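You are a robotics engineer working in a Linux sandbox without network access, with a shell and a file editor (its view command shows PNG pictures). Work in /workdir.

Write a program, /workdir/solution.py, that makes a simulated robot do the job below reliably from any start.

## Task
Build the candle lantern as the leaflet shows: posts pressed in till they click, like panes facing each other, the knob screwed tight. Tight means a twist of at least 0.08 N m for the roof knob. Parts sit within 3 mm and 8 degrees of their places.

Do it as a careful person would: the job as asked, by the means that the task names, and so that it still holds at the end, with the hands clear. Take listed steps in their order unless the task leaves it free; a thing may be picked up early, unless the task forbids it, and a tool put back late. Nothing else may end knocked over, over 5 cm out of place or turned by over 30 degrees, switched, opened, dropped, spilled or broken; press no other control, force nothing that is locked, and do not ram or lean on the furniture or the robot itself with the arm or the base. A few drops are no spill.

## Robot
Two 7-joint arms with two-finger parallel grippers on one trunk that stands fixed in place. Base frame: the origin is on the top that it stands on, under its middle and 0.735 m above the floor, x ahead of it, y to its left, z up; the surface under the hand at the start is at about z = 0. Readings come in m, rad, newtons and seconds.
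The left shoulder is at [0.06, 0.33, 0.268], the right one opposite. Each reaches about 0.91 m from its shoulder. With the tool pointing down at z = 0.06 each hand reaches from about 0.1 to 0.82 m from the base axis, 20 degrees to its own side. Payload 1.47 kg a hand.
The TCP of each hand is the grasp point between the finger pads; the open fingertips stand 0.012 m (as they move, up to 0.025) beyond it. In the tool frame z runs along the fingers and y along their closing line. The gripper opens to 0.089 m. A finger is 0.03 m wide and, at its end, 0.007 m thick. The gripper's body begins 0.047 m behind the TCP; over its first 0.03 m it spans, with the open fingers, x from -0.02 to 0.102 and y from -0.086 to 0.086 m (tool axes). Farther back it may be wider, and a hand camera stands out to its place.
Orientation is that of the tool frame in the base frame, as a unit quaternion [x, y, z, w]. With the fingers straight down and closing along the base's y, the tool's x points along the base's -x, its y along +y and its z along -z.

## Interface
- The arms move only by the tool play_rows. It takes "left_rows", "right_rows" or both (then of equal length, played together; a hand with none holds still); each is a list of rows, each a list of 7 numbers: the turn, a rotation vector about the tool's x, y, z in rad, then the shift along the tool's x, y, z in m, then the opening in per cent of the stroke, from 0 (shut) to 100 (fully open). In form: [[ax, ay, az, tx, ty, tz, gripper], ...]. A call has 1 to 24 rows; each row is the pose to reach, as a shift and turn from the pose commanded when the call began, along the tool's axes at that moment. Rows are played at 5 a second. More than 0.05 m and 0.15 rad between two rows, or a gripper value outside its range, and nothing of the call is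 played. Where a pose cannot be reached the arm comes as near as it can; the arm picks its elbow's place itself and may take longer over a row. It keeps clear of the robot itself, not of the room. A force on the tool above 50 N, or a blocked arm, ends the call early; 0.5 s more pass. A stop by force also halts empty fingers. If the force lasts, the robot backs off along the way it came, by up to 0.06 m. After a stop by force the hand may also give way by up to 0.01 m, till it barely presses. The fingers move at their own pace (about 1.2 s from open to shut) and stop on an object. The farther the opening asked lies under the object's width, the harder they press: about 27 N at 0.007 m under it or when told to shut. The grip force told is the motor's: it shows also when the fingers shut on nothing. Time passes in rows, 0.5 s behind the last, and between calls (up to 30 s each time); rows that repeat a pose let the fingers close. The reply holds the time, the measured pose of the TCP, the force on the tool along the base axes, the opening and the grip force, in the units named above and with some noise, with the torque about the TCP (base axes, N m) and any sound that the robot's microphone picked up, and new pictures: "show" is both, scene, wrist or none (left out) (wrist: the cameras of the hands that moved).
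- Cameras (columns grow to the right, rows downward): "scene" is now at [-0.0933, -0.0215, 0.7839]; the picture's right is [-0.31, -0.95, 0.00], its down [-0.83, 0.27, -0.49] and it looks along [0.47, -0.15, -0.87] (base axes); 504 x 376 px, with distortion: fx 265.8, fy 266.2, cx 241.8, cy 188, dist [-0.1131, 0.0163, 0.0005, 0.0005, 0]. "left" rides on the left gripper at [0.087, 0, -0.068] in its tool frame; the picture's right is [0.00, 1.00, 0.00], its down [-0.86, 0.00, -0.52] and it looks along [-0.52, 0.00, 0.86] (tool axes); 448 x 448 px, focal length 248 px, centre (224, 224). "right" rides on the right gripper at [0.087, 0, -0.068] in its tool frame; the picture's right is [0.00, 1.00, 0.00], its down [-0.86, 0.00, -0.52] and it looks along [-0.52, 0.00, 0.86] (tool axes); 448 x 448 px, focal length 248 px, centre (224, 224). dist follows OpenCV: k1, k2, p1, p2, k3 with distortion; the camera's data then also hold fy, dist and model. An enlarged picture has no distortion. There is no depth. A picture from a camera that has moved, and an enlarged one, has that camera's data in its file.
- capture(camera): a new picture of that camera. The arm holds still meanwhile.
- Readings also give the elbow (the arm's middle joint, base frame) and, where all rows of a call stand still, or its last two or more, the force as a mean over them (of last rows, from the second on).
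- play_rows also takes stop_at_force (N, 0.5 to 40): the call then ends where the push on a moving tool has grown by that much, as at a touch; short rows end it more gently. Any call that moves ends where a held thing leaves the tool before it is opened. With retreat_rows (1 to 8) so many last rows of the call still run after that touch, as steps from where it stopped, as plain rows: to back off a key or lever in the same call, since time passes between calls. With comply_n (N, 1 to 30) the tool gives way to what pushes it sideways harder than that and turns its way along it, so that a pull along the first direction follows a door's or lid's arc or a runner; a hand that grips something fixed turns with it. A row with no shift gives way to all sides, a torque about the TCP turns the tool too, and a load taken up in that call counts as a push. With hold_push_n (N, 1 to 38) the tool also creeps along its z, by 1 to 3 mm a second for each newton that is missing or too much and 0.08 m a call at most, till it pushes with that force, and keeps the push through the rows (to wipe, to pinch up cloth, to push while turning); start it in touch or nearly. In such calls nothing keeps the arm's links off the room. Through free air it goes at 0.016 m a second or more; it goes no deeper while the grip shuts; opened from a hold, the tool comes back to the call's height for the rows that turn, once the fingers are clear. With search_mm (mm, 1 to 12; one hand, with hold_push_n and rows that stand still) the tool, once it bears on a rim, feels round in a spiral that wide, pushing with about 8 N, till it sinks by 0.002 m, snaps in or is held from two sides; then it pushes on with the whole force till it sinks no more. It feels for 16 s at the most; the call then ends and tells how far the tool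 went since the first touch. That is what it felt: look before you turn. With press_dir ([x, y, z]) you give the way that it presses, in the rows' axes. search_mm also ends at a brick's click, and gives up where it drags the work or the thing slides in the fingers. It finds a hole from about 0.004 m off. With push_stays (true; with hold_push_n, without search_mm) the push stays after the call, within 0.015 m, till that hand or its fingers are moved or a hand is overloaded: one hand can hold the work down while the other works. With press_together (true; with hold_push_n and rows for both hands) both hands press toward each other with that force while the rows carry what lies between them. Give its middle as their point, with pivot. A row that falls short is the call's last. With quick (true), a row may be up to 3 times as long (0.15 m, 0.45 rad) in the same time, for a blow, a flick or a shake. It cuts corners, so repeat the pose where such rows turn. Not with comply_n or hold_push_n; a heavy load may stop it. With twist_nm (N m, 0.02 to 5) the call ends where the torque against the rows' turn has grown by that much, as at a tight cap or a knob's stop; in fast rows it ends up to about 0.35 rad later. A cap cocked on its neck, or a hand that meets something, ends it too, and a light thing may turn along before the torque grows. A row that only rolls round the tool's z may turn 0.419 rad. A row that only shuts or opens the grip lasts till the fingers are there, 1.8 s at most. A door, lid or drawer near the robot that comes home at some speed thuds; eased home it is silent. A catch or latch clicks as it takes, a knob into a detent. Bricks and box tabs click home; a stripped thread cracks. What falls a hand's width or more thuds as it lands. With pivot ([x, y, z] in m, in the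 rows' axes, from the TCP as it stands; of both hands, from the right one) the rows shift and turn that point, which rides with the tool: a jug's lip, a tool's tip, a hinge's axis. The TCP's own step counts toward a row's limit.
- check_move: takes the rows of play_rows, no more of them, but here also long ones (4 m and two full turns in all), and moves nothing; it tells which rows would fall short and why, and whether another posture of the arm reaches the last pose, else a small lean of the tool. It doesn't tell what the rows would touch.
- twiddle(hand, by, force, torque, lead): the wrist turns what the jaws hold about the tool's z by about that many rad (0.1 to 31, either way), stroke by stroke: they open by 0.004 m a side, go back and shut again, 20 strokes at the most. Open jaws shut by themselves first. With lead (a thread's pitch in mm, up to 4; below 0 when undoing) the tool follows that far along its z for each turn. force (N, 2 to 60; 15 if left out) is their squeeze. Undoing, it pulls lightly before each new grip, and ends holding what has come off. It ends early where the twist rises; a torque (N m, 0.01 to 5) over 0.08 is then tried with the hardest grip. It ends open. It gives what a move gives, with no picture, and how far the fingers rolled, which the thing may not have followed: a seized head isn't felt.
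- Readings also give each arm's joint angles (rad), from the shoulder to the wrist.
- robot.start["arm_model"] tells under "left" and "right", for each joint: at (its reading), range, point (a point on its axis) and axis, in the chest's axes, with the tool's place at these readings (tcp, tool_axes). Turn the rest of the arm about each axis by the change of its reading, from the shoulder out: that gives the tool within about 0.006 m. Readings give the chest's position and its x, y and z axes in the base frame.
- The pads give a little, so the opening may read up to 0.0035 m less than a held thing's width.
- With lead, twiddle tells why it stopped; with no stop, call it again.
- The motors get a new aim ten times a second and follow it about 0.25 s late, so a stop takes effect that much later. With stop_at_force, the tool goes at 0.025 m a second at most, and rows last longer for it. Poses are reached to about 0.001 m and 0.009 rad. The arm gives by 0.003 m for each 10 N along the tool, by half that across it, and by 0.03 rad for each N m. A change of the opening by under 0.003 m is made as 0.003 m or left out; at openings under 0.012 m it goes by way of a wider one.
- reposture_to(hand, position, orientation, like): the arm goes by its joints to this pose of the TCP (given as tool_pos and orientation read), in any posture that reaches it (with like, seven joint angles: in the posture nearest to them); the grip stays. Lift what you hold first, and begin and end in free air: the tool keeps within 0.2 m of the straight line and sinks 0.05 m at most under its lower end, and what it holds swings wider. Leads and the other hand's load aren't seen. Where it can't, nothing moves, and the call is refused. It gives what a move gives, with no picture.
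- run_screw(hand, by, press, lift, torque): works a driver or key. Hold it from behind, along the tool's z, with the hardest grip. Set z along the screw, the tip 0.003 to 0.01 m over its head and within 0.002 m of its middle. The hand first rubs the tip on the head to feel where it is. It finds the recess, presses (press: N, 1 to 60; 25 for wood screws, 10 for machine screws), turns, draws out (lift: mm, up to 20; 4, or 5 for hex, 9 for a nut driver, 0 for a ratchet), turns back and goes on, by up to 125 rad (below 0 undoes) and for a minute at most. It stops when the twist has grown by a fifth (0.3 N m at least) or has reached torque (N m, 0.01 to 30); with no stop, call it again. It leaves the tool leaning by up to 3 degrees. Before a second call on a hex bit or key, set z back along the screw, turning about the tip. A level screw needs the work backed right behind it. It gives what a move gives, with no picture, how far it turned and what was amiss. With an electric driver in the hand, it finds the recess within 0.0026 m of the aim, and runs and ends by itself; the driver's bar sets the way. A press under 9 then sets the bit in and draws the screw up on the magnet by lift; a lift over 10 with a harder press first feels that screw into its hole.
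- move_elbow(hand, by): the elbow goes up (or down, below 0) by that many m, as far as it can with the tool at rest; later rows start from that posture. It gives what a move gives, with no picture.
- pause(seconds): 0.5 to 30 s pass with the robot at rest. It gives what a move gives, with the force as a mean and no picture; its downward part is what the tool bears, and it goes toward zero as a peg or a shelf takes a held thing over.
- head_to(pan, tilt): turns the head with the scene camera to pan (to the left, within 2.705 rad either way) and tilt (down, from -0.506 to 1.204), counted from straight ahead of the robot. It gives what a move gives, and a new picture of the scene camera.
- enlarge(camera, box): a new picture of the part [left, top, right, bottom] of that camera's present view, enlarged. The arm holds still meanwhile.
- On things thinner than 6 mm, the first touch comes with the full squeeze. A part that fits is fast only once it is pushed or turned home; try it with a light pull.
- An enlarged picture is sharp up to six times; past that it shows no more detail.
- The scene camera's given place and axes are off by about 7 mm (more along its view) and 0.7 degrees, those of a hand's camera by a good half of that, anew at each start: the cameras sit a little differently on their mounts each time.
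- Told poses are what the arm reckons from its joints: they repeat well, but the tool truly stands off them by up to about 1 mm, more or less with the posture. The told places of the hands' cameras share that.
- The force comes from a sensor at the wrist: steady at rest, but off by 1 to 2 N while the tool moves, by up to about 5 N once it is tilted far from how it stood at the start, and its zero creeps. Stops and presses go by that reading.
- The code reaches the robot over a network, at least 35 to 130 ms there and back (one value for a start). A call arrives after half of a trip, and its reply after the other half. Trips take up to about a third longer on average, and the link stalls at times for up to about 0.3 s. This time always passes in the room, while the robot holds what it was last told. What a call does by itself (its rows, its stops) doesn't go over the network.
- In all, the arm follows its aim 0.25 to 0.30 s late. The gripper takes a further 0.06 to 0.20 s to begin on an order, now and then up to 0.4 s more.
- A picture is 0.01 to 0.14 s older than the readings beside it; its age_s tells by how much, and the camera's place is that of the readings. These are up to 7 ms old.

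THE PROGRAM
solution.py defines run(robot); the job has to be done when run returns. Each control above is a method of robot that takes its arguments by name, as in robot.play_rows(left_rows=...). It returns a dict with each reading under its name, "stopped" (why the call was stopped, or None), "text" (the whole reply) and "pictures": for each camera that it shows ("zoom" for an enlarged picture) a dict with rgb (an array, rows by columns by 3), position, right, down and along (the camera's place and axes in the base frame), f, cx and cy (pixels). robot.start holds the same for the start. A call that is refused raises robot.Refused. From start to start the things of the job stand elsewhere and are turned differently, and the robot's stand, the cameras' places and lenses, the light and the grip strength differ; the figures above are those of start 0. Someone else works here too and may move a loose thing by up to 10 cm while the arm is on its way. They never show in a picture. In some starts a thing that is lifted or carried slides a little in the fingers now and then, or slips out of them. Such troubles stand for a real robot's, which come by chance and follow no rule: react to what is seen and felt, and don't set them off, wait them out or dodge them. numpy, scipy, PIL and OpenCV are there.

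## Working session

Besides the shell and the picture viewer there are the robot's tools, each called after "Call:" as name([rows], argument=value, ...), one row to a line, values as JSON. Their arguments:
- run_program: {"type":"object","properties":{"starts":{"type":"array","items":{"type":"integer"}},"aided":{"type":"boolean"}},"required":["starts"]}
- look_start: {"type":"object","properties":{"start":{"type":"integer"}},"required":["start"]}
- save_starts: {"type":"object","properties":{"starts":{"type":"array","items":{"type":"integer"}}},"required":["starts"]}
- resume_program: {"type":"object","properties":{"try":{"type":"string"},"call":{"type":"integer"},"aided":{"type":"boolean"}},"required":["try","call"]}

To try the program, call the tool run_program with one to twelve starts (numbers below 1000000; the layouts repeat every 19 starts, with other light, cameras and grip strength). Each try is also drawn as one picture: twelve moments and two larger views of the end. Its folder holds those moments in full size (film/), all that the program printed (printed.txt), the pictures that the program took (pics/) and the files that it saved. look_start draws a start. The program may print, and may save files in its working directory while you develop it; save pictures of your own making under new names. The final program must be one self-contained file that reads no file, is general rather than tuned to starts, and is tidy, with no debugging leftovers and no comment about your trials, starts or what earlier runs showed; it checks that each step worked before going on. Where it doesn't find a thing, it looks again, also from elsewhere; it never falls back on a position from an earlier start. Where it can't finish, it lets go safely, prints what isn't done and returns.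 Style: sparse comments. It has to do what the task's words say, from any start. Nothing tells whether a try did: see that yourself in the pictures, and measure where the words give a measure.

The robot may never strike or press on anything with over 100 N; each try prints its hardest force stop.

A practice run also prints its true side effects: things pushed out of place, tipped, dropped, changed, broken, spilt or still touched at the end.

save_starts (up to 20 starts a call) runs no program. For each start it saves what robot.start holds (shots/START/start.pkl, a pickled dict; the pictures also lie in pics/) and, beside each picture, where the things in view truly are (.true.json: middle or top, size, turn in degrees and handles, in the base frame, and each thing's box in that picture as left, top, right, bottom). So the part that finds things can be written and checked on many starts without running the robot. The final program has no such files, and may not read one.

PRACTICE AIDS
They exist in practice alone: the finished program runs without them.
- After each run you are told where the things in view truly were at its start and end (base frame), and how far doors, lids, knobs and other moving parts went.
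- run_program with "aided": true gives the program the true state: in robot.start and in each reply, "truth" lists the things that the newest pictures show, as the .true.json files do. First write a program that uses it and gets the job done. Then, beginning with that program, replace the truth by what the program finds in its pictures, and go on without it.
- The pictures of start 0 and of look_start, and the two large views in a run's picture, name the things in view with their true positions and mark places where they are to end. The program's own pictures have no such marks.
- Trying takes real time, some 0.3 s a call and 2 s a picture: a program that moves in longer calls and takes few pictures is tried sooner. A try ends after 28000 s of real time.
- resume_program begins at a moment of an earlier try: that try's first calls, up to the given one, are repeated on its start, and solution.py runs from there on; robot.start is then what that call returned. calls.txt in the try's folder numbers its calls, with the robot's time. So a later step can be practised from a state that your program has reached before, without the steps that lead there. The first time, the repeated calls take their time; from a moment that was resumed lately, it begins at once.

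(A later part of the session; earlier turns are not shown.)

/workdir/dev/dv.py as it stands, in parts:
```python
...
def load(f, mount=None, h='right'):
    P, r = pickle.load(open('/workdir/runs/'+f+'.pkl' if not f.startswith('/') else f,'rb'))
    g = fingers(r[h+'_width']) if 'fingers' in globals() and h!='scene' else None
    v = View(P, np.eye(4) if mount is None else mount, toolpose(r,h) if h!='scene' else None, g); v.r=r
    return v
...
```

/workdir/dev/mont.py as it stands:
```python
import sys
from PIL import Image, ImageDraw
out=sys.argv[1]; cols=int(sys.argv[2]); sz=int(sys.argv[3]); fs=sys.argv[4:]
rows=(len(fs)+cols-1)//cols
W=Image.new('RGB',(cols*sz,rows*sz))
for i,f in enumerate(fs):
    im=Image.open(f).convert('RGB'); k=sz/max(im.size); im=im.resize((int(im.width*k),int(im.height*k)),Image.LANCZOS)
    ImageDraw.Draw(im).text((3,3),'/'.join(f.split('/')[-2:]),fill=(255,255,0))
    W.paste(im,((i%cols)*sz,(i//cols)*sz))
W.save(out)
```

View /workdir/v/a.png

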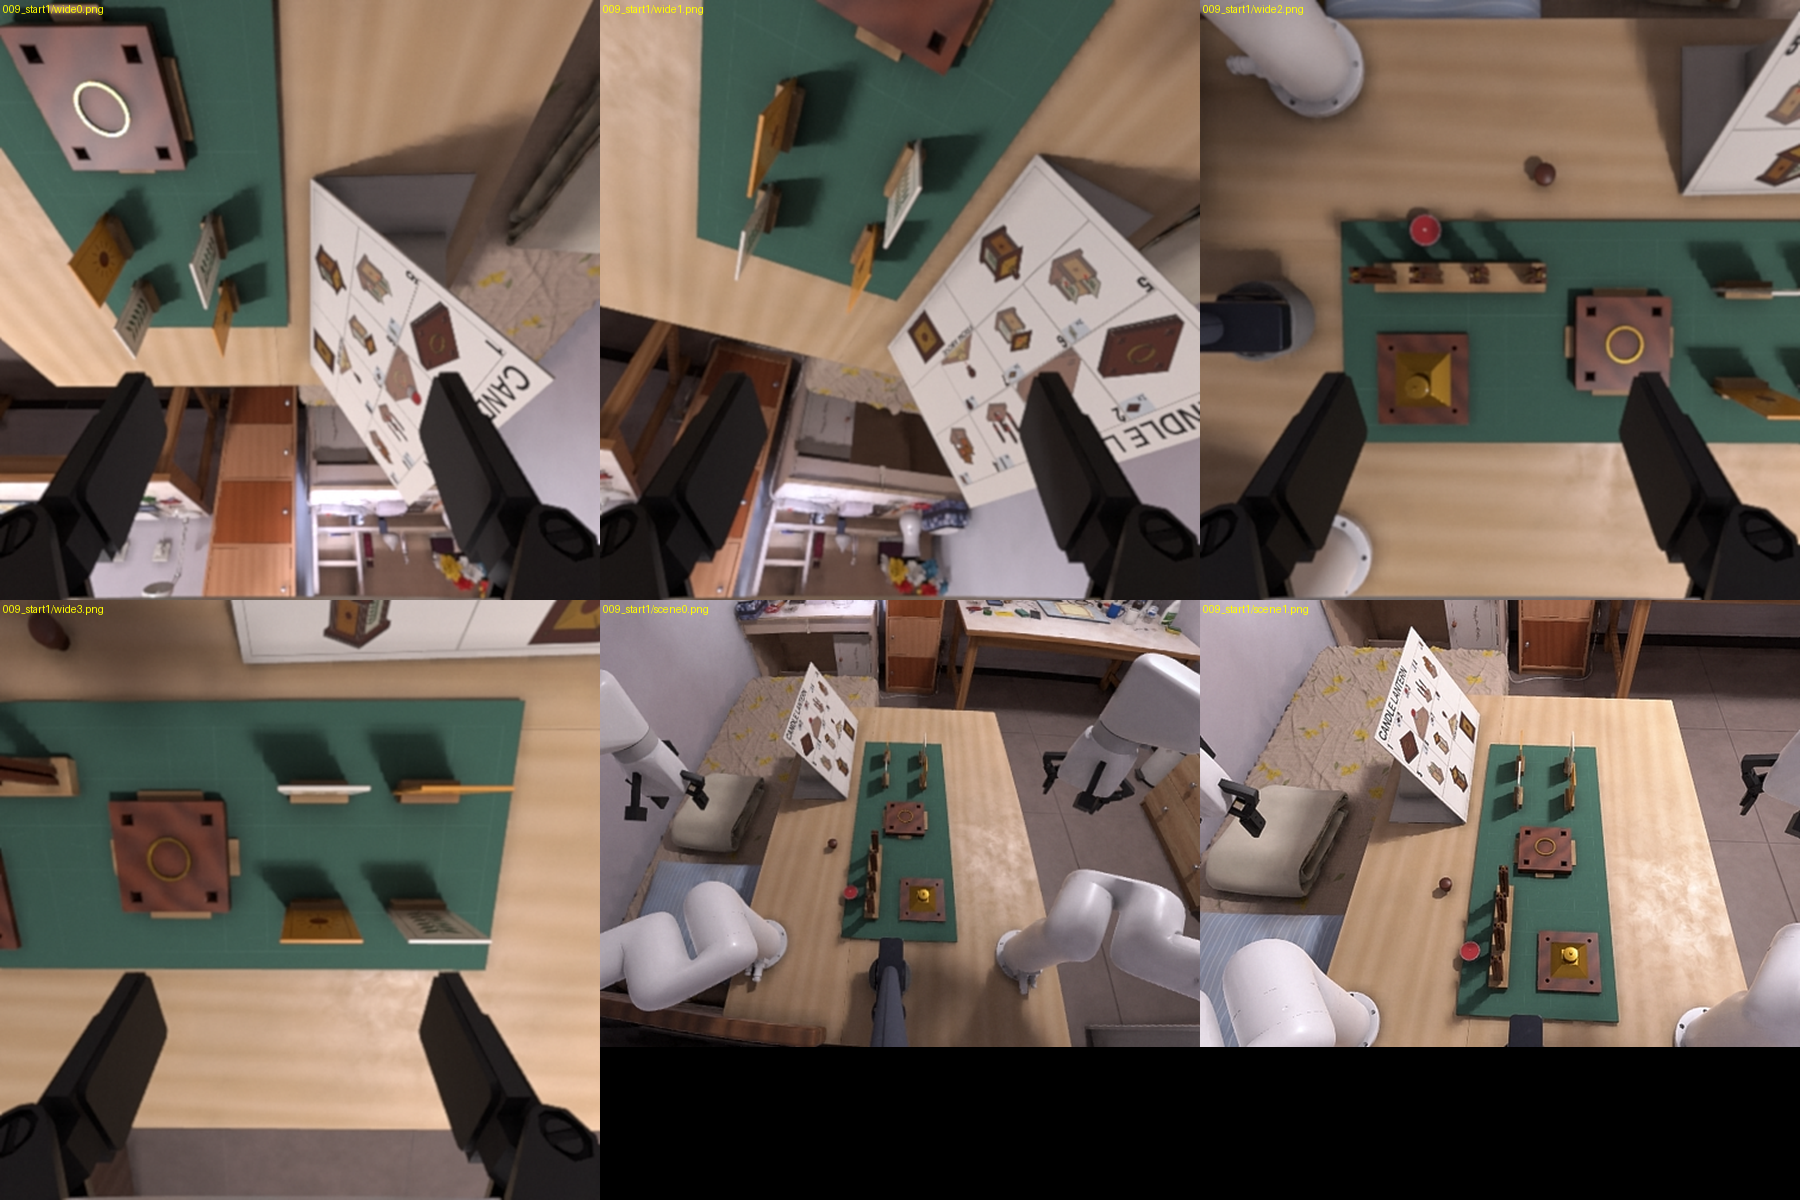

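View /workdir/v/b.png

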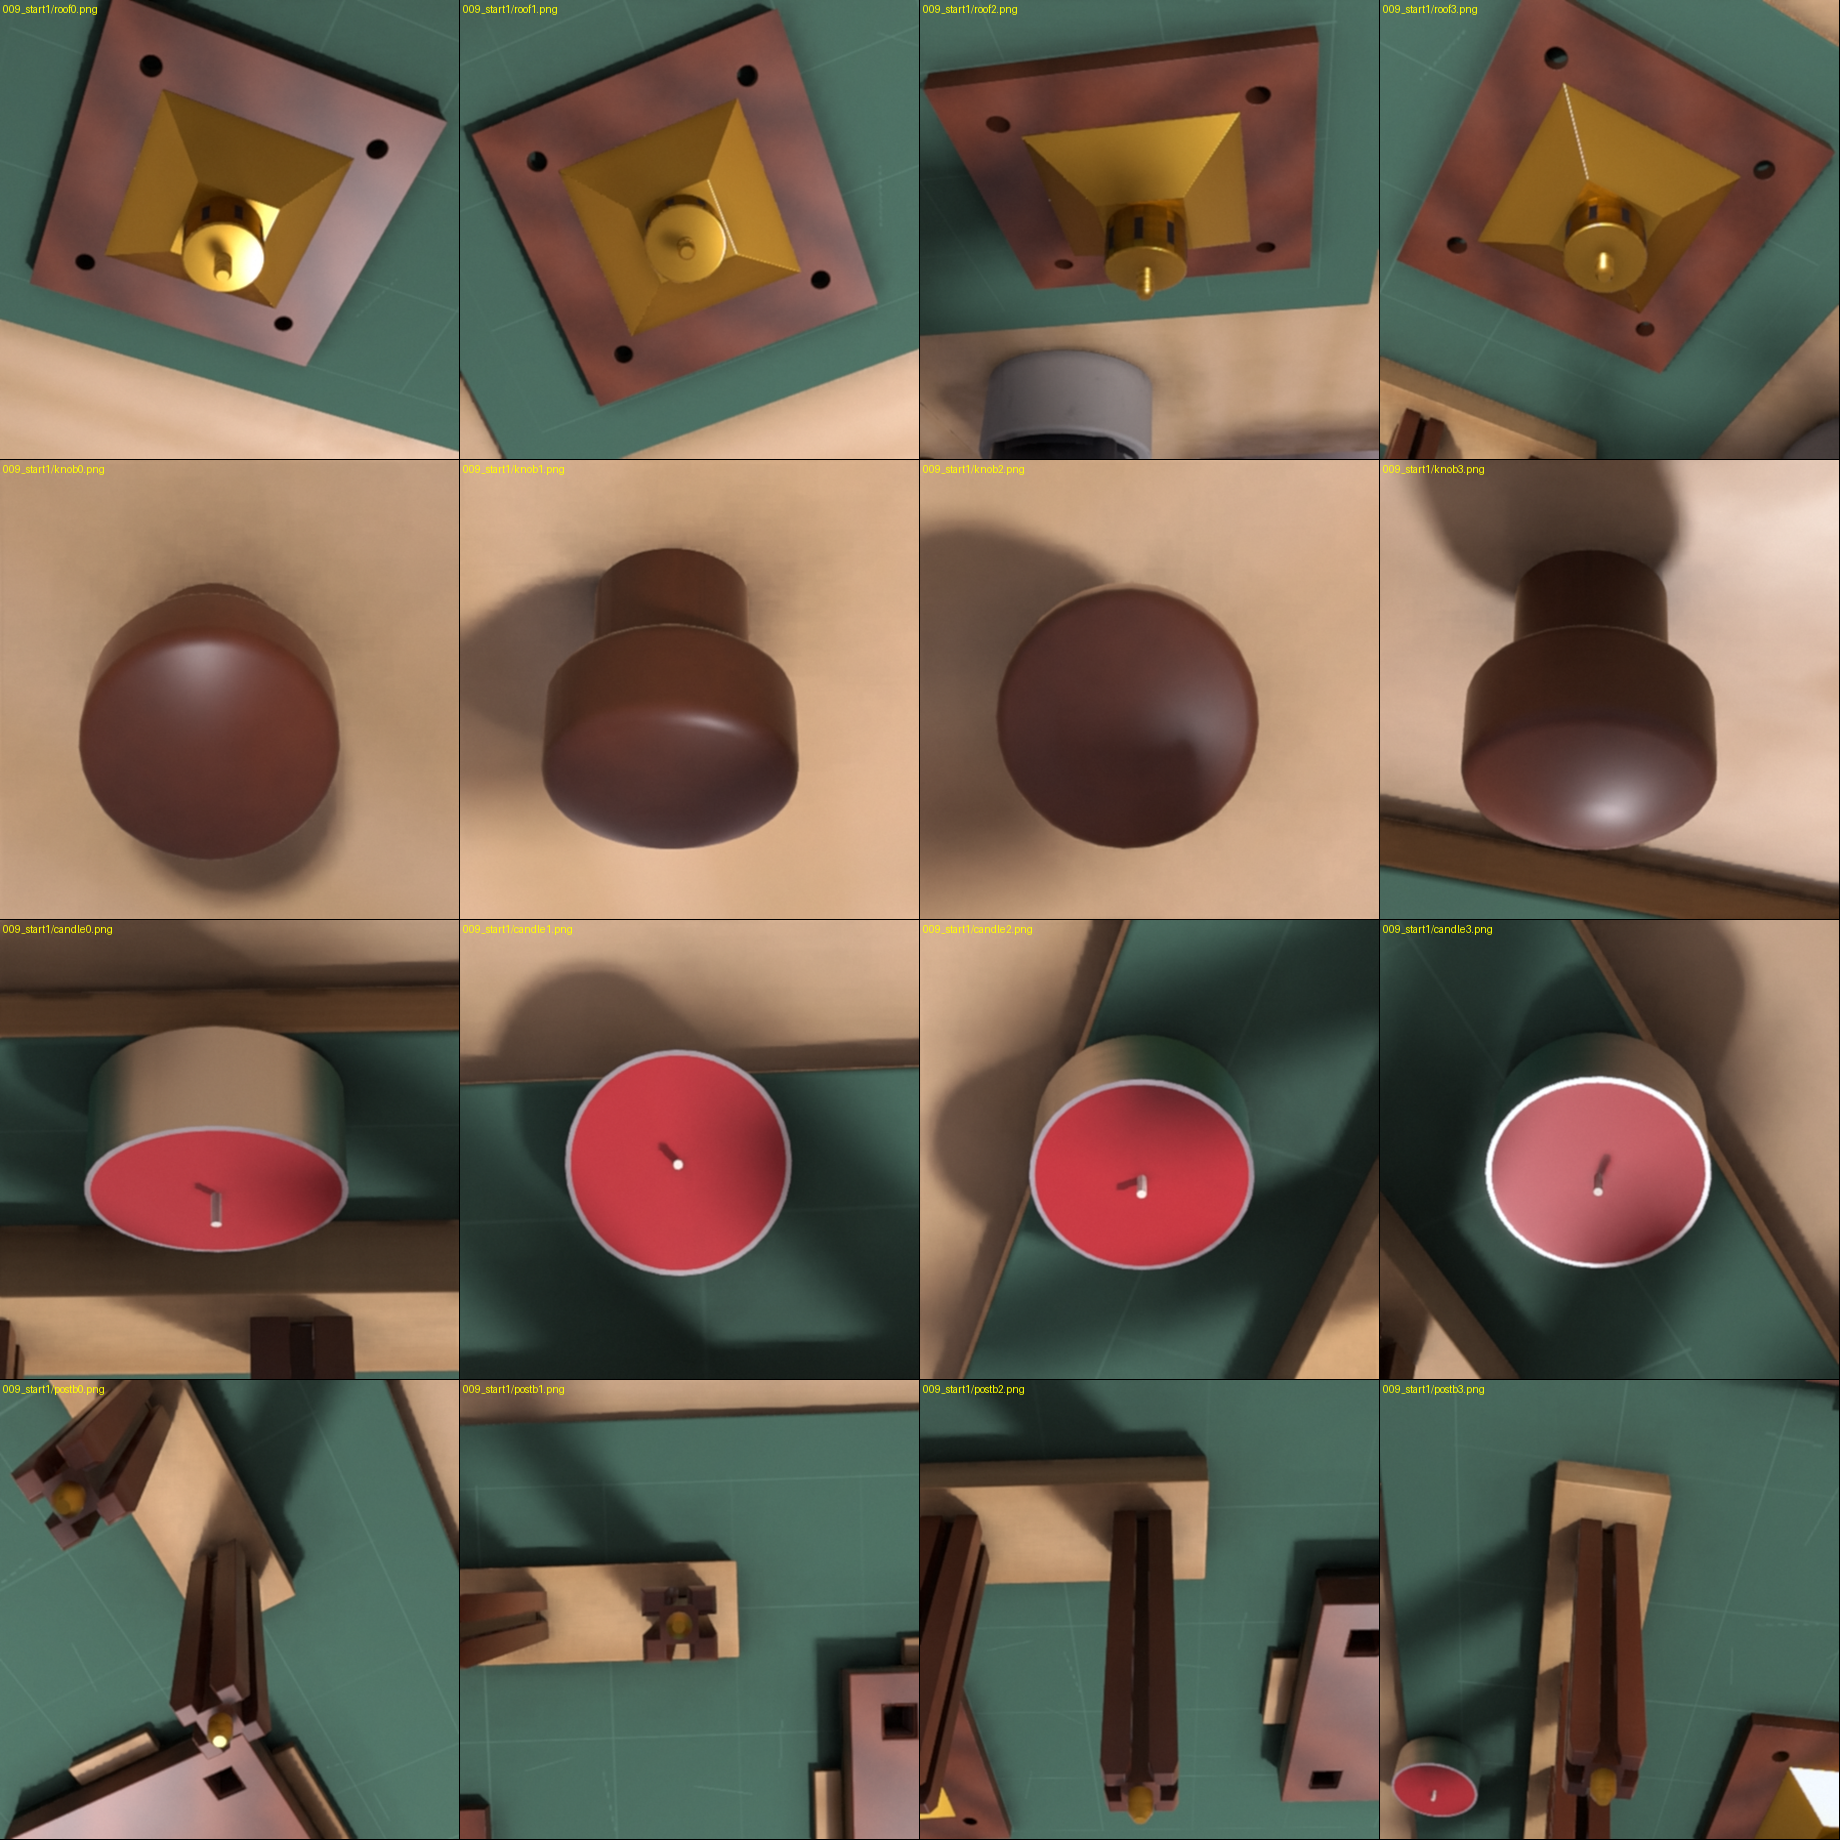

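```bash
cd /workdir && python3 - <<'E'
import pickle, numpy as np
np.set_printoptions(precision=4, suppress=True, linewidth=170)
S=pickle.load(open('shots/3/start.pkl','rb'))
print([k for k in S]); 
for h in ('left','right'):
    for k,v in S['arm_model'][h].items(): print(h,k,np.array(v).tolist() if not isinstance(v,str) else v)
print(S['chest position'] if 'chest position' in S else None)
print({k:(v if k!='rgb' else v.shape) for k,v in S['pictures']['right'].items()})
for i in range(19):
    S=pickle.load(open(f'shots/{i}/start.pkl','rb')); print(i,S['left_tool_pos'],S['right_tool_pos'],np.array(S['left_joint angles']),np.array(S['right_joint angles']))
E
cd dev && python3 kin.py | head -24; sed -n 1,200p ../runs/005_start1/printed.txt | cut -c1-220 | sed -n 10,50p
```

```text
['stopped', 'text', 'time', 'left_tool_pos', 'left_orientation', 'left_contact_force', 'left_moment', 'left_width', 'left_grasp_force', 'left_joint angles', 'left_elbow', 'right_tool_pos', 'right_orientation', 'right_contact_force', 'right_moment', 'right_width', 'right_grasp_force', 'right_joint angles', 'right_elbow', 'chest position', 'chest axes', 'head pan, tilt', 'pictures', 'arm_model']
left at [0.65607, -0.37577, -0.26878, 2.11953, -0.09948, 1.38666, -2.71783]
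left range [[-3.05433, 3.05433], [-2.02458, 2.05949], [-3.05433, 3.05433], [-0.05236, 3.15905], [-3.05433, 3.05433], [-1.65806, 3.10669], [-3.05433, 3.05433]]
left point [[0.06, 0.33, 0.0], [0.06, 0.33, 0.0], [-0.0252, 0.3956, 0.2726], [0.0206, 0.3779, 0.2912], [0.3436, 0.2407, 0.3042], [0.3436, 0.2407, 0.3042], [0.4128, 0.2095, 0.2072]]
left axis [[0.0, 0.0, -1.0], [0.6101, 0.7924, 0.0], [0.2908, -0.2239, -0.9302], [0.3925, 0.9146, -0.0975], [-0.8962, 0.4041, 0.1833], [0.4111, 0.9116, 0.0002], [0.0002, -0.0003, 1.0]]
left slides [False, False, False, False, False, False, False]
left tcp [0.4128, 0.2096, 0.0574]
left tool_axes [[-1.0, -0.0001, 0.0002], [-0.0001, 1.0, 0.0003], [-0.0002, 0.0003, -1.0]]
right at [1.43501, -0.44331, -0.86446, 2.11499, -0.34121, 1.33902, -2.43927]
right range [[-3.05433, 3.05433], [-2.02458, 2.05949], [-3.05433, 3.05433], [-0.05236, 3.15905], [-3.05433, 3.05433], [-1.65806, 3.10669], [-3.05433, 3.05433]]
right point [[0.06, -0.33, 0.0], [0.06, -0.33, 0.0], [0.043, -0.4545, 0.2647], [0.0867, -0.4294, 0.2793], [0.3707, -0.2231, 0.2718], [0.3707, -0.2231, 0.2718], [0.4287, -0.1739, 0.1748]]
right axis [[0.0, 0.0, 1.0], [-0.9908, 0.1355, 0.0], [-0.0581, -0.425, 0.9033], [-0.5499, 0.7688, 0.3263], [0.7429, 0.6288, -0.2295], [-0.646, 0.7634, 0.0006], [-0.0002, 0.0006, -1.0]]
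right slides [False, False, False, False, False, False, False]
right tcp [0.4287, -0.1738, 0.025]
right tool_axes [[-1.0, 0.0, 0.0002], [0.0, 1.0, 0.0006], [-0.0002, 0.0006, -1.0]]
[0.0001, 0.0001, 0.2679]
{'position': array([ 0.3421, -0.1745,  0.3618]), 'right': array([-0.0006,  1.    , -0.    ]), 'down': array([0.855 , 0.0005, 0.5185]), 'along': array([ 0.5185,  0.0003, -0.855 ]), 'f': 248.2, 'cx': 224.0, 'cy': 224.0, 'age_s': 0.049, 'rgb': (448, 448, 3)}
0 [0.4097, 0.216, 0.2841] [0.4065, -0.222, 0.2733] [ 0.656 -0.393 -0.291  2.25  -0.113  1.272 -2.719] [ 1.354 -0.635 -0.834  2.269 -0.468  1.358 -2.409]
1 [0.3976, 0.2368, 0.2683] [0.4833, -0.0952, 0.2818] [ 1.396 -0.752 -0.864  2.307 -0.555  1.407 -2.351] [ 0.424  0.021  0.084  1.862 -0.002  1.26  -2.634]
2 [0.3959, 0.2392, 0.2957] [0.3729, -0.1207, 0.3464] [ 0.632 -0.469 -0.3    2.272 -0.138  1.323 -2.745] [ 1.059 -0.375 -0.379  2.046 -0.138  1.449 -2.419]
3 [0.4128, 0.2095, 0.3252] [0.4287, -0.174, 0.2929] [ 0.656 -0.375 -0.269  2.119 -0.099  1.388 -2.717] [ 1.435 -0.443 -0.864  2.115 -0.342  1.339 -2.44 ]
4 [0.3943, 0.2424, 0.3294] [0.438, -0.1486, 0.2858] [ 0.62  -0.476 -0.283  2.182 -0.129  1.421 -2.756] [ 1.454 -0.333 -0.883  2.079 -0.265  1.29  -2.468]
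5 [0.433, 0.1649, 0.2851] [0.4216, -0.1913, 0.2633] [ 0.689 -0.246 -0.244  2.126 -0.063  1.255 -2.67 ] [ 1.414 -0.508 -0.881  2.227 -0.405  1.278 -2.421]
6 [0.3587, 0.1569, 0.354] [0.3643, -0.1451, 0.3186] [ 1.072 -0.496 -0.408  2.101 -0.19   1.504 -2.423] [ 1.084 -0.468 -0.426  2.183 -0.19   1.393 -2.407]
7 [0.4233, 0.1875, 0.2698] [0.4297, -0.1722, 0.2513] [ 0.672 -0.304 -0.265  2.218 -0.084  1.216 -2.695] [ 1.442 -0.419 -0.911  2.211 -0.351  1.216 -2.44 ]
8 [0.3622, 0.1479, 0.3135] [0.4251, -0.1831, 0.251] [ 1.075 -0.48  -0.422  2.208 -0.194  1.382 -2.412] [ 1.429 -0.468 -0.906  2.238 -0.386  1.23  -2.428]
9 [0.4264, 0.1804, 0.2965] [0.4264, -0.18, 0.2674] [ 0.684 -0.291 -0.258  2.133 -0.077  1.293 -2.686] [ 1.429 -0.461 -0.887  2.192 -0.37   1.274 -2.433]
10 [0.3469, 0.1814, 0.3459] [0.3707, -0.1259, 0.32] [ 0.918 -0.559 -0.318  2.185 -0.168  1.494 -2.484] [ 1.101 -0.408 -0.426  2.138 -0.166  1.381 -2.402]
11 [0.3961, 0.2392, 0.3379] [0.3809, -0.0904, 0.3534] [ 1.34  -0.691 -0.75   2.126 -0.45   1.56  -2.419] [ 0.782 -0.264 -0.12   1.953 -0.031  1.45  -2.471]
12 [0.4205, 0.1934, 0.2579] [0.3761, -0.1072, 0.3076] [ 0.665 -0.312 -0.271  2.26  -0.089  1.185 -2.702] [ 0.897 -0.323 -0.243  2.129 -0.079  1.328 -2.456]
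13 [0.4056, 0.2231, 0.3038] [0.3849, -0.0738, 0.3173] [ 1.438 -0.693 -0.843  2.185 -0.499  1.473 -2.363] [ 0.709 -0.223 -0.037  2.019 -0.009  1.344 -2.466]
14 [0.4154, 0.2027, 0.3075] [0.3723, -0.1216, 0.3596] [ 0.667 -0.36  -0.272  2.157 -0.098  1.333 -2.71 ] [ 1.038 -0.372 -0.36   2.007 -0.127  1.485 -2.428]
15 [0.4043, 0.2255, 0.2947] [0.4292, -0.1735, 0.2943] [ 0.648 -0.426 -0.293  2.243 -0.124  1.309 -2.73 ] [ 1.436 -0.438 -0.864  2.108 -0.34   1.344 -2.44 ]
16 [0.352, 0.1712, 0.3455] [0.3696, -0.1303, 0.3278] [ 1.075 -0.553 -0.421  2.161 -0.218  1.497 -2.414] [ 1.082 -0.415 -0.41   2.122 -0.164  1.405 -2.409]
17 [0.4156, 0.2035, 0.2603] [0.4356, -0.1559, 0.2504] [ 0.658 -0.346 -0.279  2.281 -0.101  1.196 -2.71 ] [ 1.456 -0.344 -0.916  2.178 -0.293  1.192 -2.463]
18 [0.3559, 0.1616, 0.3358] [0.4366, -0.1543, 0.25] [ 1.079 -0.527 -0.424  2.173 -0.209  1.457 -2.414] [ 1.456 -0.335 -0.918  2.175 -0.284  1.19  -2.466]
(array([ 0.6803, -0.0503,  0.3003]), array([[ 0.0028, -1.    , -0.0012],
       [-0.9007, -0.003 ,  0.4345],
       [-0.4345, -0.0001, -0.9007]]))
(array([0.1997, 0.3798, 0.3291]), array([[-1.    ,  0.0001,  0.0013],
       [ 0.0001,  1.    ,  0.0004],
       [-0.0013,  0.0004, -1.    ]]))
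[[ 0.06   -0.33    0.268 ]
 [ 0.06   -0.33    0.268 ]
 [ 0.06   -0.33    0.561 ]
 [ 0.1125 -0.33    0.5611]
 [ 0.035  -0.3299  0.9036]
 [ 0.035  -0.3299  0.9036]
 [-0.041  -0.3299  1.0005]] (array([-0.041 , -0.33  ,  1.1503]), array([[-1.    ,  0.0001, -0.0002],
       [-0.0001, -1.    ,  0.0001],
       [-0.0002,  0.0001,  1.    ]]))
[[ 0.06    0.33    0.268 ]
 [ 0.06    0.33    0.268 ]
 [ 0.06    0.33    0.561 ]
 [ 0.1125  0.3299  0.561 ]
 [ 0.035   0.3299  0.9036]
 [ 0.035   0.3299  0.9036]
 [-0.0411  0.3299  1.0006]] (array([-0.0411,  0.3299,  1.1504]), array([[-1.    ,  0.0001, -0.    ],
       [-0.0001, -1.    , -0.    ],
       [-0.    , -0.    ,  1.    ]]))
grip t=46.5 right [0.2074 0.1162 0.0412] F [-0.6, -0.8, 5.4] M [-0.21, -0.08, -0.04] w 0.0376 18.0 None ["right joints allow a turn about the tool's z of: [3.491, -3.491]"]
lift t=49.1 right [0.2065 0.1129 0.206 ] F [0.4, -0.2, -0.4] M [0.01, 0.06, 0.0] w 0.0376 18.4 None ["right joints allow a turn about the tool's z of: [3.316, -2.618]"]
STOP stopped in row 7 (right hand): the force on the tool changed by as much as was asked; the commanded pose now lies on the row's line, as far along as the tool got
candle down t=56.4 right [ 0.4595 -0.0299  0.0608] F [0.4, -0.5, 0.4] M [0.08, 0.06, 0.0] w 0.0376 18.6 stopped in row 7 (right hand): the force on the tool changed by as much as was asked; the commanded pose now lies on
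open t=57.8 right [ 0.4595 -0.0299  0.0608] F [0.5, -0.5, -0.5] M [0.07, 0.07, 0.0] w 0.0547 0.0 None ["right joints allow a turn about the tool's z of: [4.712, -2.094]"]
grip post t=72.3 right [0.3402 0.0554 0.1182] F [0.2, -0.3, -0.3] M [0.02, 0.02, 0.01] w 0.018 27.6 None ["right joints allow a turn about the tool's z of: [5.934, -0.698]"]
lift t=73.5 right [0.3397 0.0549 0.1435] F [0.2, -0.3, -0.8] M [0.05, 0.03, 0.01] w 0.018 28.1 None ["right joints allow a turn about the tool's z of: [5.934, -0.698]"]
above t=87.3 right [0.5018 0.0116 0.144 ] F [0.2, -0.4, -0.8] M [0.06, 0.02, 0.01] w 0.018 27.4 None ["right joints allow a turn about the tool's z of: [6.109, -0.349]"]
STOP stopped in row 12 (right hand): the force on the tool changed by as much as was asked; the commanded pose now lies on the row's line, as far along as the tool got
touch t=90.5 right [0.5022 0.0118 0.1255] F [-0.1, -1.1, 0.4] M [0.03, -0.01, 0.01] w 0.018 28.0 stopped in row 12 (right hand): the force on the tool changed by as much as was asked; the commanded pose now lies on the r
push t=91.7 right [0.5022 0.0118 0.1255] F [-0.2, -1.2, 2.3] M [0.02, 0.06, 0.01] w 0.018 28.7 None ["right joints allow a turn about the tool's z of: [6.109, -0.524]"]
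push t=92.9 right [0.5025 0.0119 0.1254] F [-1.5, -1.9, 5.5] M [-0.05, 0.13, 0.02] w 0.018 27.5 None ["right joints allow a turn about the tool's z of: [6.109, -0.524]"]
push t=94.0 right [0.5027 0.012  0.1253] F [-2.2, -2.2, 7.2] M [-0.12, 0.18, 0.01] w 0.018 28.2 None ["right joints allow a turn about the tool's z of: [6.109, -0.524]"]
push t=95.2 right [0.5041 0.0123 0.125 ] F [-1.6, -2.7, 9.9] M [-0.14, 0.14, 0.02] w 0.018 27.5 None ["right joints allow a turn about the tool's z of: [6.109, -0.524]"]
push t=96.4 right [0.5026 0.012  0.1238] F [-4.9, -3.6, 11.5] M [-0.21, 0.12, 0.01] w 0.018 27.6 None ["right joints allow a turn about the tool's z of: [6.109, -0.524]", 'heard: snap']
push t=97.6 right [0.5027 0.012  0.1238] F [-5.4, -4.2, 13.0] M [-0.16, 0.16, 0.0] w 0.018 27.9 None ["right joints allow a turn about the tool's z of: [6.109, -0.524]"]
push t=98.8 right [0.5031 0.0121 0.1234] F [-6.8, -5.0, 15.8] M [-0.2, 0.14, 0.01] w 0.018 27.7 None ["right joints allow a turn about the tool's z of: [6.109, -0.524]"]
push t=100.0 right [0.5034 0.0122 0.1227] F [-5.5, -4.8, 16.2] M [-0.22, 0.12, 0.0] w 0.018 27.4 None ["right joints allow a turn about the tool's z of: [6.109, -0.524]"]
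push t=101.2 right [0.5042 0.0121 0.1198] F [-2.3, -3.3, 12.5] M [-0.2, 0.12, 0.0] w 0.018 28.4 None ["right joints allow a turn about the tool's z of: [6.109, -0.524]"]
push t=102.4 right [0.5043 0.0121 0.1198] F [-3.3, -3.8, 14.4] M [-0.25, 0.15, 0.02] w 0.018 27.9 None ["right joints allow a turn about the tool's z of: [6.109, -0.524]"]
relief t=103.4 right [0.504  0.012  0.1198] F [3.3, 0.4, 0.3] M [-0.06, -0.08, -0.01] w 0.018 27.6 None ["right joints allow a turn about the tool's z of: [6.109, -0.524]"]
grip post t=117.4 right [0.2795 0.0551 0.118 ] F [0.0, -0.6, -0.4] M [0.08, 0.0, 0.0] w 0.018 27.2 None ["right joints allow a turn about the tool's z of: [5.236, -0.873]"]
lift t=118.5 right [0.2803 0.0548 0.1433] F [0.2, -0.3, -0.3] M [0.05, 0.03, 0.0] w 0.018 27.3 None ["right joints allow a turn about the tool's z of: [5.061, -0.873]"]
above t=126.8 right [ 0.5022 -0.0722  0.1435] F [0.2, 0.1, -0.7] M [-0.02, 0.05, 0.0] w 0.018 28.3 None ["right joints allow a turn about the tool's z of: [6.283, -0.349]"]
STOP stopped in row 11 (right hand): the force on the tool changed by as much as was asked; the commanded pose now lies on the row's line, as far along as the tool got
touch t=129.8 right [ 0.5025 -0.0717  0.1251] F [0.2, -0.2, -0.2] M [-0.02, 0.03, 0.01] w 0.018 28.0 stopped in row 11 (right hand): the force on the tool changed by as much as was asked; the commanded pose now lies on t
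press t=132.4 right [ 0.5063 -0.0717  0.0926] F [-1.1, -3.2, 17.1] M [-0.19, 0.12, 0.01] w 0.018 27.8 None ["right joints allow a turn about the tool's z of: [6.283, -0.349]", 'heard: snap']
press t=135.0 right [ 0.5068 -0.0714  0.0895] F [-11.3, -7.7, 37.6] M [-0.34, 0.3, 0.01] w 0.018 28.8 None ["right joints allow a turn about the tool's z of: [6.283, -0.349]"]
relief t=136.2 right [ 0.5068 -0.0713  0.0895] F [-1.1, -3.4, 20.0] M [-0.22, 0.19, 0.02] w 0.018 27.8 None ["right joints allow a turn about the tool's z of: [6.283, -0.349]"]
grip post t=151.7 right [0.2206 0.0556 0.1182] F [0.1, -0.3, -0.3] M [0.02, 0.02, 0.01] w 0.018 27.7 None ["right joints allow a turn about the tool's z of: [4.887, -1.047]"]
lift t=152.9 right [0.2201 0.0541 0.1423] F [0.3, -0.3, -0.8] M [0.04, 0.05, 0.01] w 0.018 28.0 None ["right joints allow a turn about the tool's z of: [4.887, -1.047]"]
above t=162.2 right [0.4183 0.0128 0.144 ] F [-0.2, 0.1, -1.0] M [-0.02, -0.04, 0.01] w 0.018 28.1 None ["right joints allow a turn about the tool's z of: [6.109, -0.524]"]
STOP stopped in row 12 (right hand): the force on the tool changed by as much as was asked; the commanded pose now lies on the row's line, as far along as the tool got
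touch t=165.4 right [0.4184 0.0122 0.1256] F [0.5, 0.0, 0.1] M [0.0, 0.01, 0.01] w 0.018 27.5 stopped in row 12 (right hand): the force on the tool changed by as much as was asked; the commanded pose now lies on the row'
press t=167.9 right [0.4211 0.0129 0.0897] F [-1.0, -4.7, 14.9] M [-0.11, 0.08, -0.01] w 0.018 28.0 None ["right joints allow a turn about the tool's z of: [6.109, -0.524]", 'heard: snap']
press t=170.5 right [0.4214 0.013  0.0893] F [-9.0, -11.4, 38.1] M [-0.37, 0.24, 0.0] w 0.018 28.2 None ["right joints allow a turn about the tool's z of: [6.109, -0.524]"]
relief t=171.5 right [0.4214 0.013  0.0893] F [-1.9, -5.5, 21.0] M [-0.2, 0.13, 0.0] w 0.018 28.0 None ["right joints allow a turn about the tool's z of: [6.109, -0.524]"]
grip post t=186.8 right [0.1599 0.0546 0.1182] F [-0.2, -0.4, -0.3] M [0.03, -0.04, 0.0] w 0.018 27.6 None ["right joints allow a turn about the tool's z of: [4.887, -1.222]"]
lift t=187.9 right [0.16   0.0542 0.1432] F [-0.1, -0.3, -0.6] M [0.04, -0.02, 0.01] w 0.018 28.3 None ["right joints allow a turn about the tool's z of: [4.887, -1.222]"]
above t=196.2 right [ 0.4175 -0.0714  0.1438] F [-0.1, -0.1, -0.8] M [0.0, -0.01, 0.0] w 0.018 27.5 None ["right joints allow a turn about the tool's z of: [5.585, -0.524]"]
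STOP stopped in row 12 (right hand): the force on the tool changed by as much as was asked; the commanded pose now lies on the row's line, as far along as the tool got
```

```bash
cd /workdir && python3 dev/mont.py v/a.png 5 380 shots/{0,1,2,3,4,5,6,7,8,9,10,11,12,13,14,15,16,17,18}/pics/000_left.png; cat dev/pfit.py; cat dev/t2.py
```

```text
from dv import *
from scipy.optimize import least_squares
def collect(v,shape,T,others=(),reach=5):
    idx=visible_edges(v,shape,T,v.camera,others); at=carry(T,shape.at[idx]); px=v.project(at)
    n=unit(v.project(carry(T,shape.at[idx]+1e-4*shape.tangent[idx]))-px)[:,::-1]*[1,-1]
    o,s=edge_peaks(v,px,n,reach); k=(s*np.exp(-o**2/(reach**2))).argmax(1); o=o[np.arange(len(o)),k]; s=s[np.arange(len(s)),k]
    g=s>0.4
    return idx[g],px[g]+n[g]*o[g,None],n[g]
from scipy.spatial import cKDTree
def dimfit(build,d0,fixed,views,T,sg,names,others=(),iters=3,reach=(9,6,4)):
    d=np.array(d0,float); Ts=[T]*len(views)
    for it in range(iters):
        S=build(*d)
        T0,s=refine(views,S,T,sg,others,rounds=3) if it==0 else (T0,0)
        Ts=[refine([v],S,T0,[.4,.4,.4,0,0,0],others)[0] for v in views]
        key=lambda S:np.c_[S.at*1000,np.abs(S.tangent)*2,np.abs(S.n1+S.n2)]
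        dS=[]
        for k in range(len(d)):
            e=d.copy(); e[k]+=0.01; S2=build(*e); j=cKDTree(key(S2)).query(key(S))[1]; q=(S2.at[j]-S.at)/0.01; q[norm(q)>0.005]=0; dS.append(q)
        dS=np.array(dS); D=[collect(v,S,t,others,reach=reach[it]) for v,t in zip(views,Ts)]
        n=len(d); fr=np.array([nm not in fixed for nm in names])
        def res(x):
            A=S.at+np.tensordot(x[:n]*fr,dS,1); o=[]
            for k,(v,(i,u,nn)) in enumerate(zip(views,D)):
                o.append(((v.project(carry(Ts[k],A[i])+x[n+3*k:n+3*k+3]*MM)-u)*nn).sum(1))
            dd=x[n:].reshape(-1,3)+np.array([t[:3,3] for t in Ts])*1000
            return np.r_[np.concatenate(o),x[:n]*0.3,3*(dd-dd.mean(0)).ravel()]
        r=least_squares(res,np.zeros(n+3*len(views)),loss='cauchy',f_scale=1.0)
        d=d+r.x[:n]*fr; Ts=[shifted(t,r.x[n+3*k:n+3*k+3]*MM) for k,t in enumerate(Ts)]
        T0=pose(np.mean([t[:3,3] for t in Ts],0),T0[:3,:3])
    print(dict(zip(names,np.round(d,2).tolist())),show(T0),'med',np.median(np.abs(r.fun)).round(2))
    return build(*d),Ts
from pfit import *
M=np.load('M1.npy'); V=[load('005_start1/cal%d'%i,M) for i in range(8)]
B=flat([0.46,-0.0294,0.0094])
D=[collect(v,BASE,refine([v],BASE,B,[2,2,2,.5,.5,1])[0],reach=3) for v in V]
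at=BASE.at; r=np.hypot(at[:,0],at[:,1]); out=np.abs(at[:,:2]).max(1)>0.0599; ringo=np.abs(r-0.0235)<3e-4; ringi=np.abs(r-0.0207)<3e-4; sock=~out&~ringo&~ringi
def res(x,free):
    x=x*free; o=[]
    A=at.copy(); A[out,:2]*=1+x[14]/0.06; A[ringo,:2]*=1+x[15]/.0235; A[ringi,:2]*=1+x[16]/.0207; A[ringo|ringi,2]+=x[17]
    c=np.sign(A[sock,:2])*0.042; A[sock,:2]=c*(1+x[18]/.042)+(A[sock,:2]-c)*(1+x[19]/.0067)
    for k,(v,(i,u,n)) in enumerate(zip(V,D)):
        T=nudged(B,np.r_[x[:3]+x[20+3*k:23+3*k],0,0,x[3]]); C=v.told@pose(x[4:7],turn(x[7:10]))
        L=carry(inverse(C)@T,A[i]); q=L[:,:2]/L[:,2:]; q=q*(1+x[10]+x[13]*(q**2).sum(1,keepdims=True))+x[11:13]
        o.append(((q*v.f+v.centre-u)*n).sum(1))
    return np.r_[np.concatenate(o),x[20:]*3000]
for name,fr in (('rigid',[]),('dims',[15,16,17,18,19]),('dims+view',list(range(15,44))),('+f',[10]+list(range(15,44))),('+f,c',[10,11,12]+list(range(15,44))),('+k1',[10,11,12,13]+list(range(15,44))),('+size',[10,11,12,13,14]+list(range(15,18))+list(range(19,44)))):
    free=np.zeros(44); free[:10]=1; free[fr]=1
    r=least_squares(lambda x:np.r_[res(x,free),x*(1-free)],np.zeros(44),loss='cauchy',f_scale=0.3,x_scale=1e-3)
    print(name,'cost %.1f'%r.cost,'med %.3f'%np.median(np.abs(r.fun[:-68]))); print(np.round(r.x[:20]*1000,2))
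print(np.round(r.x[20:].reshape(-1,3)*1000,2).T)
```

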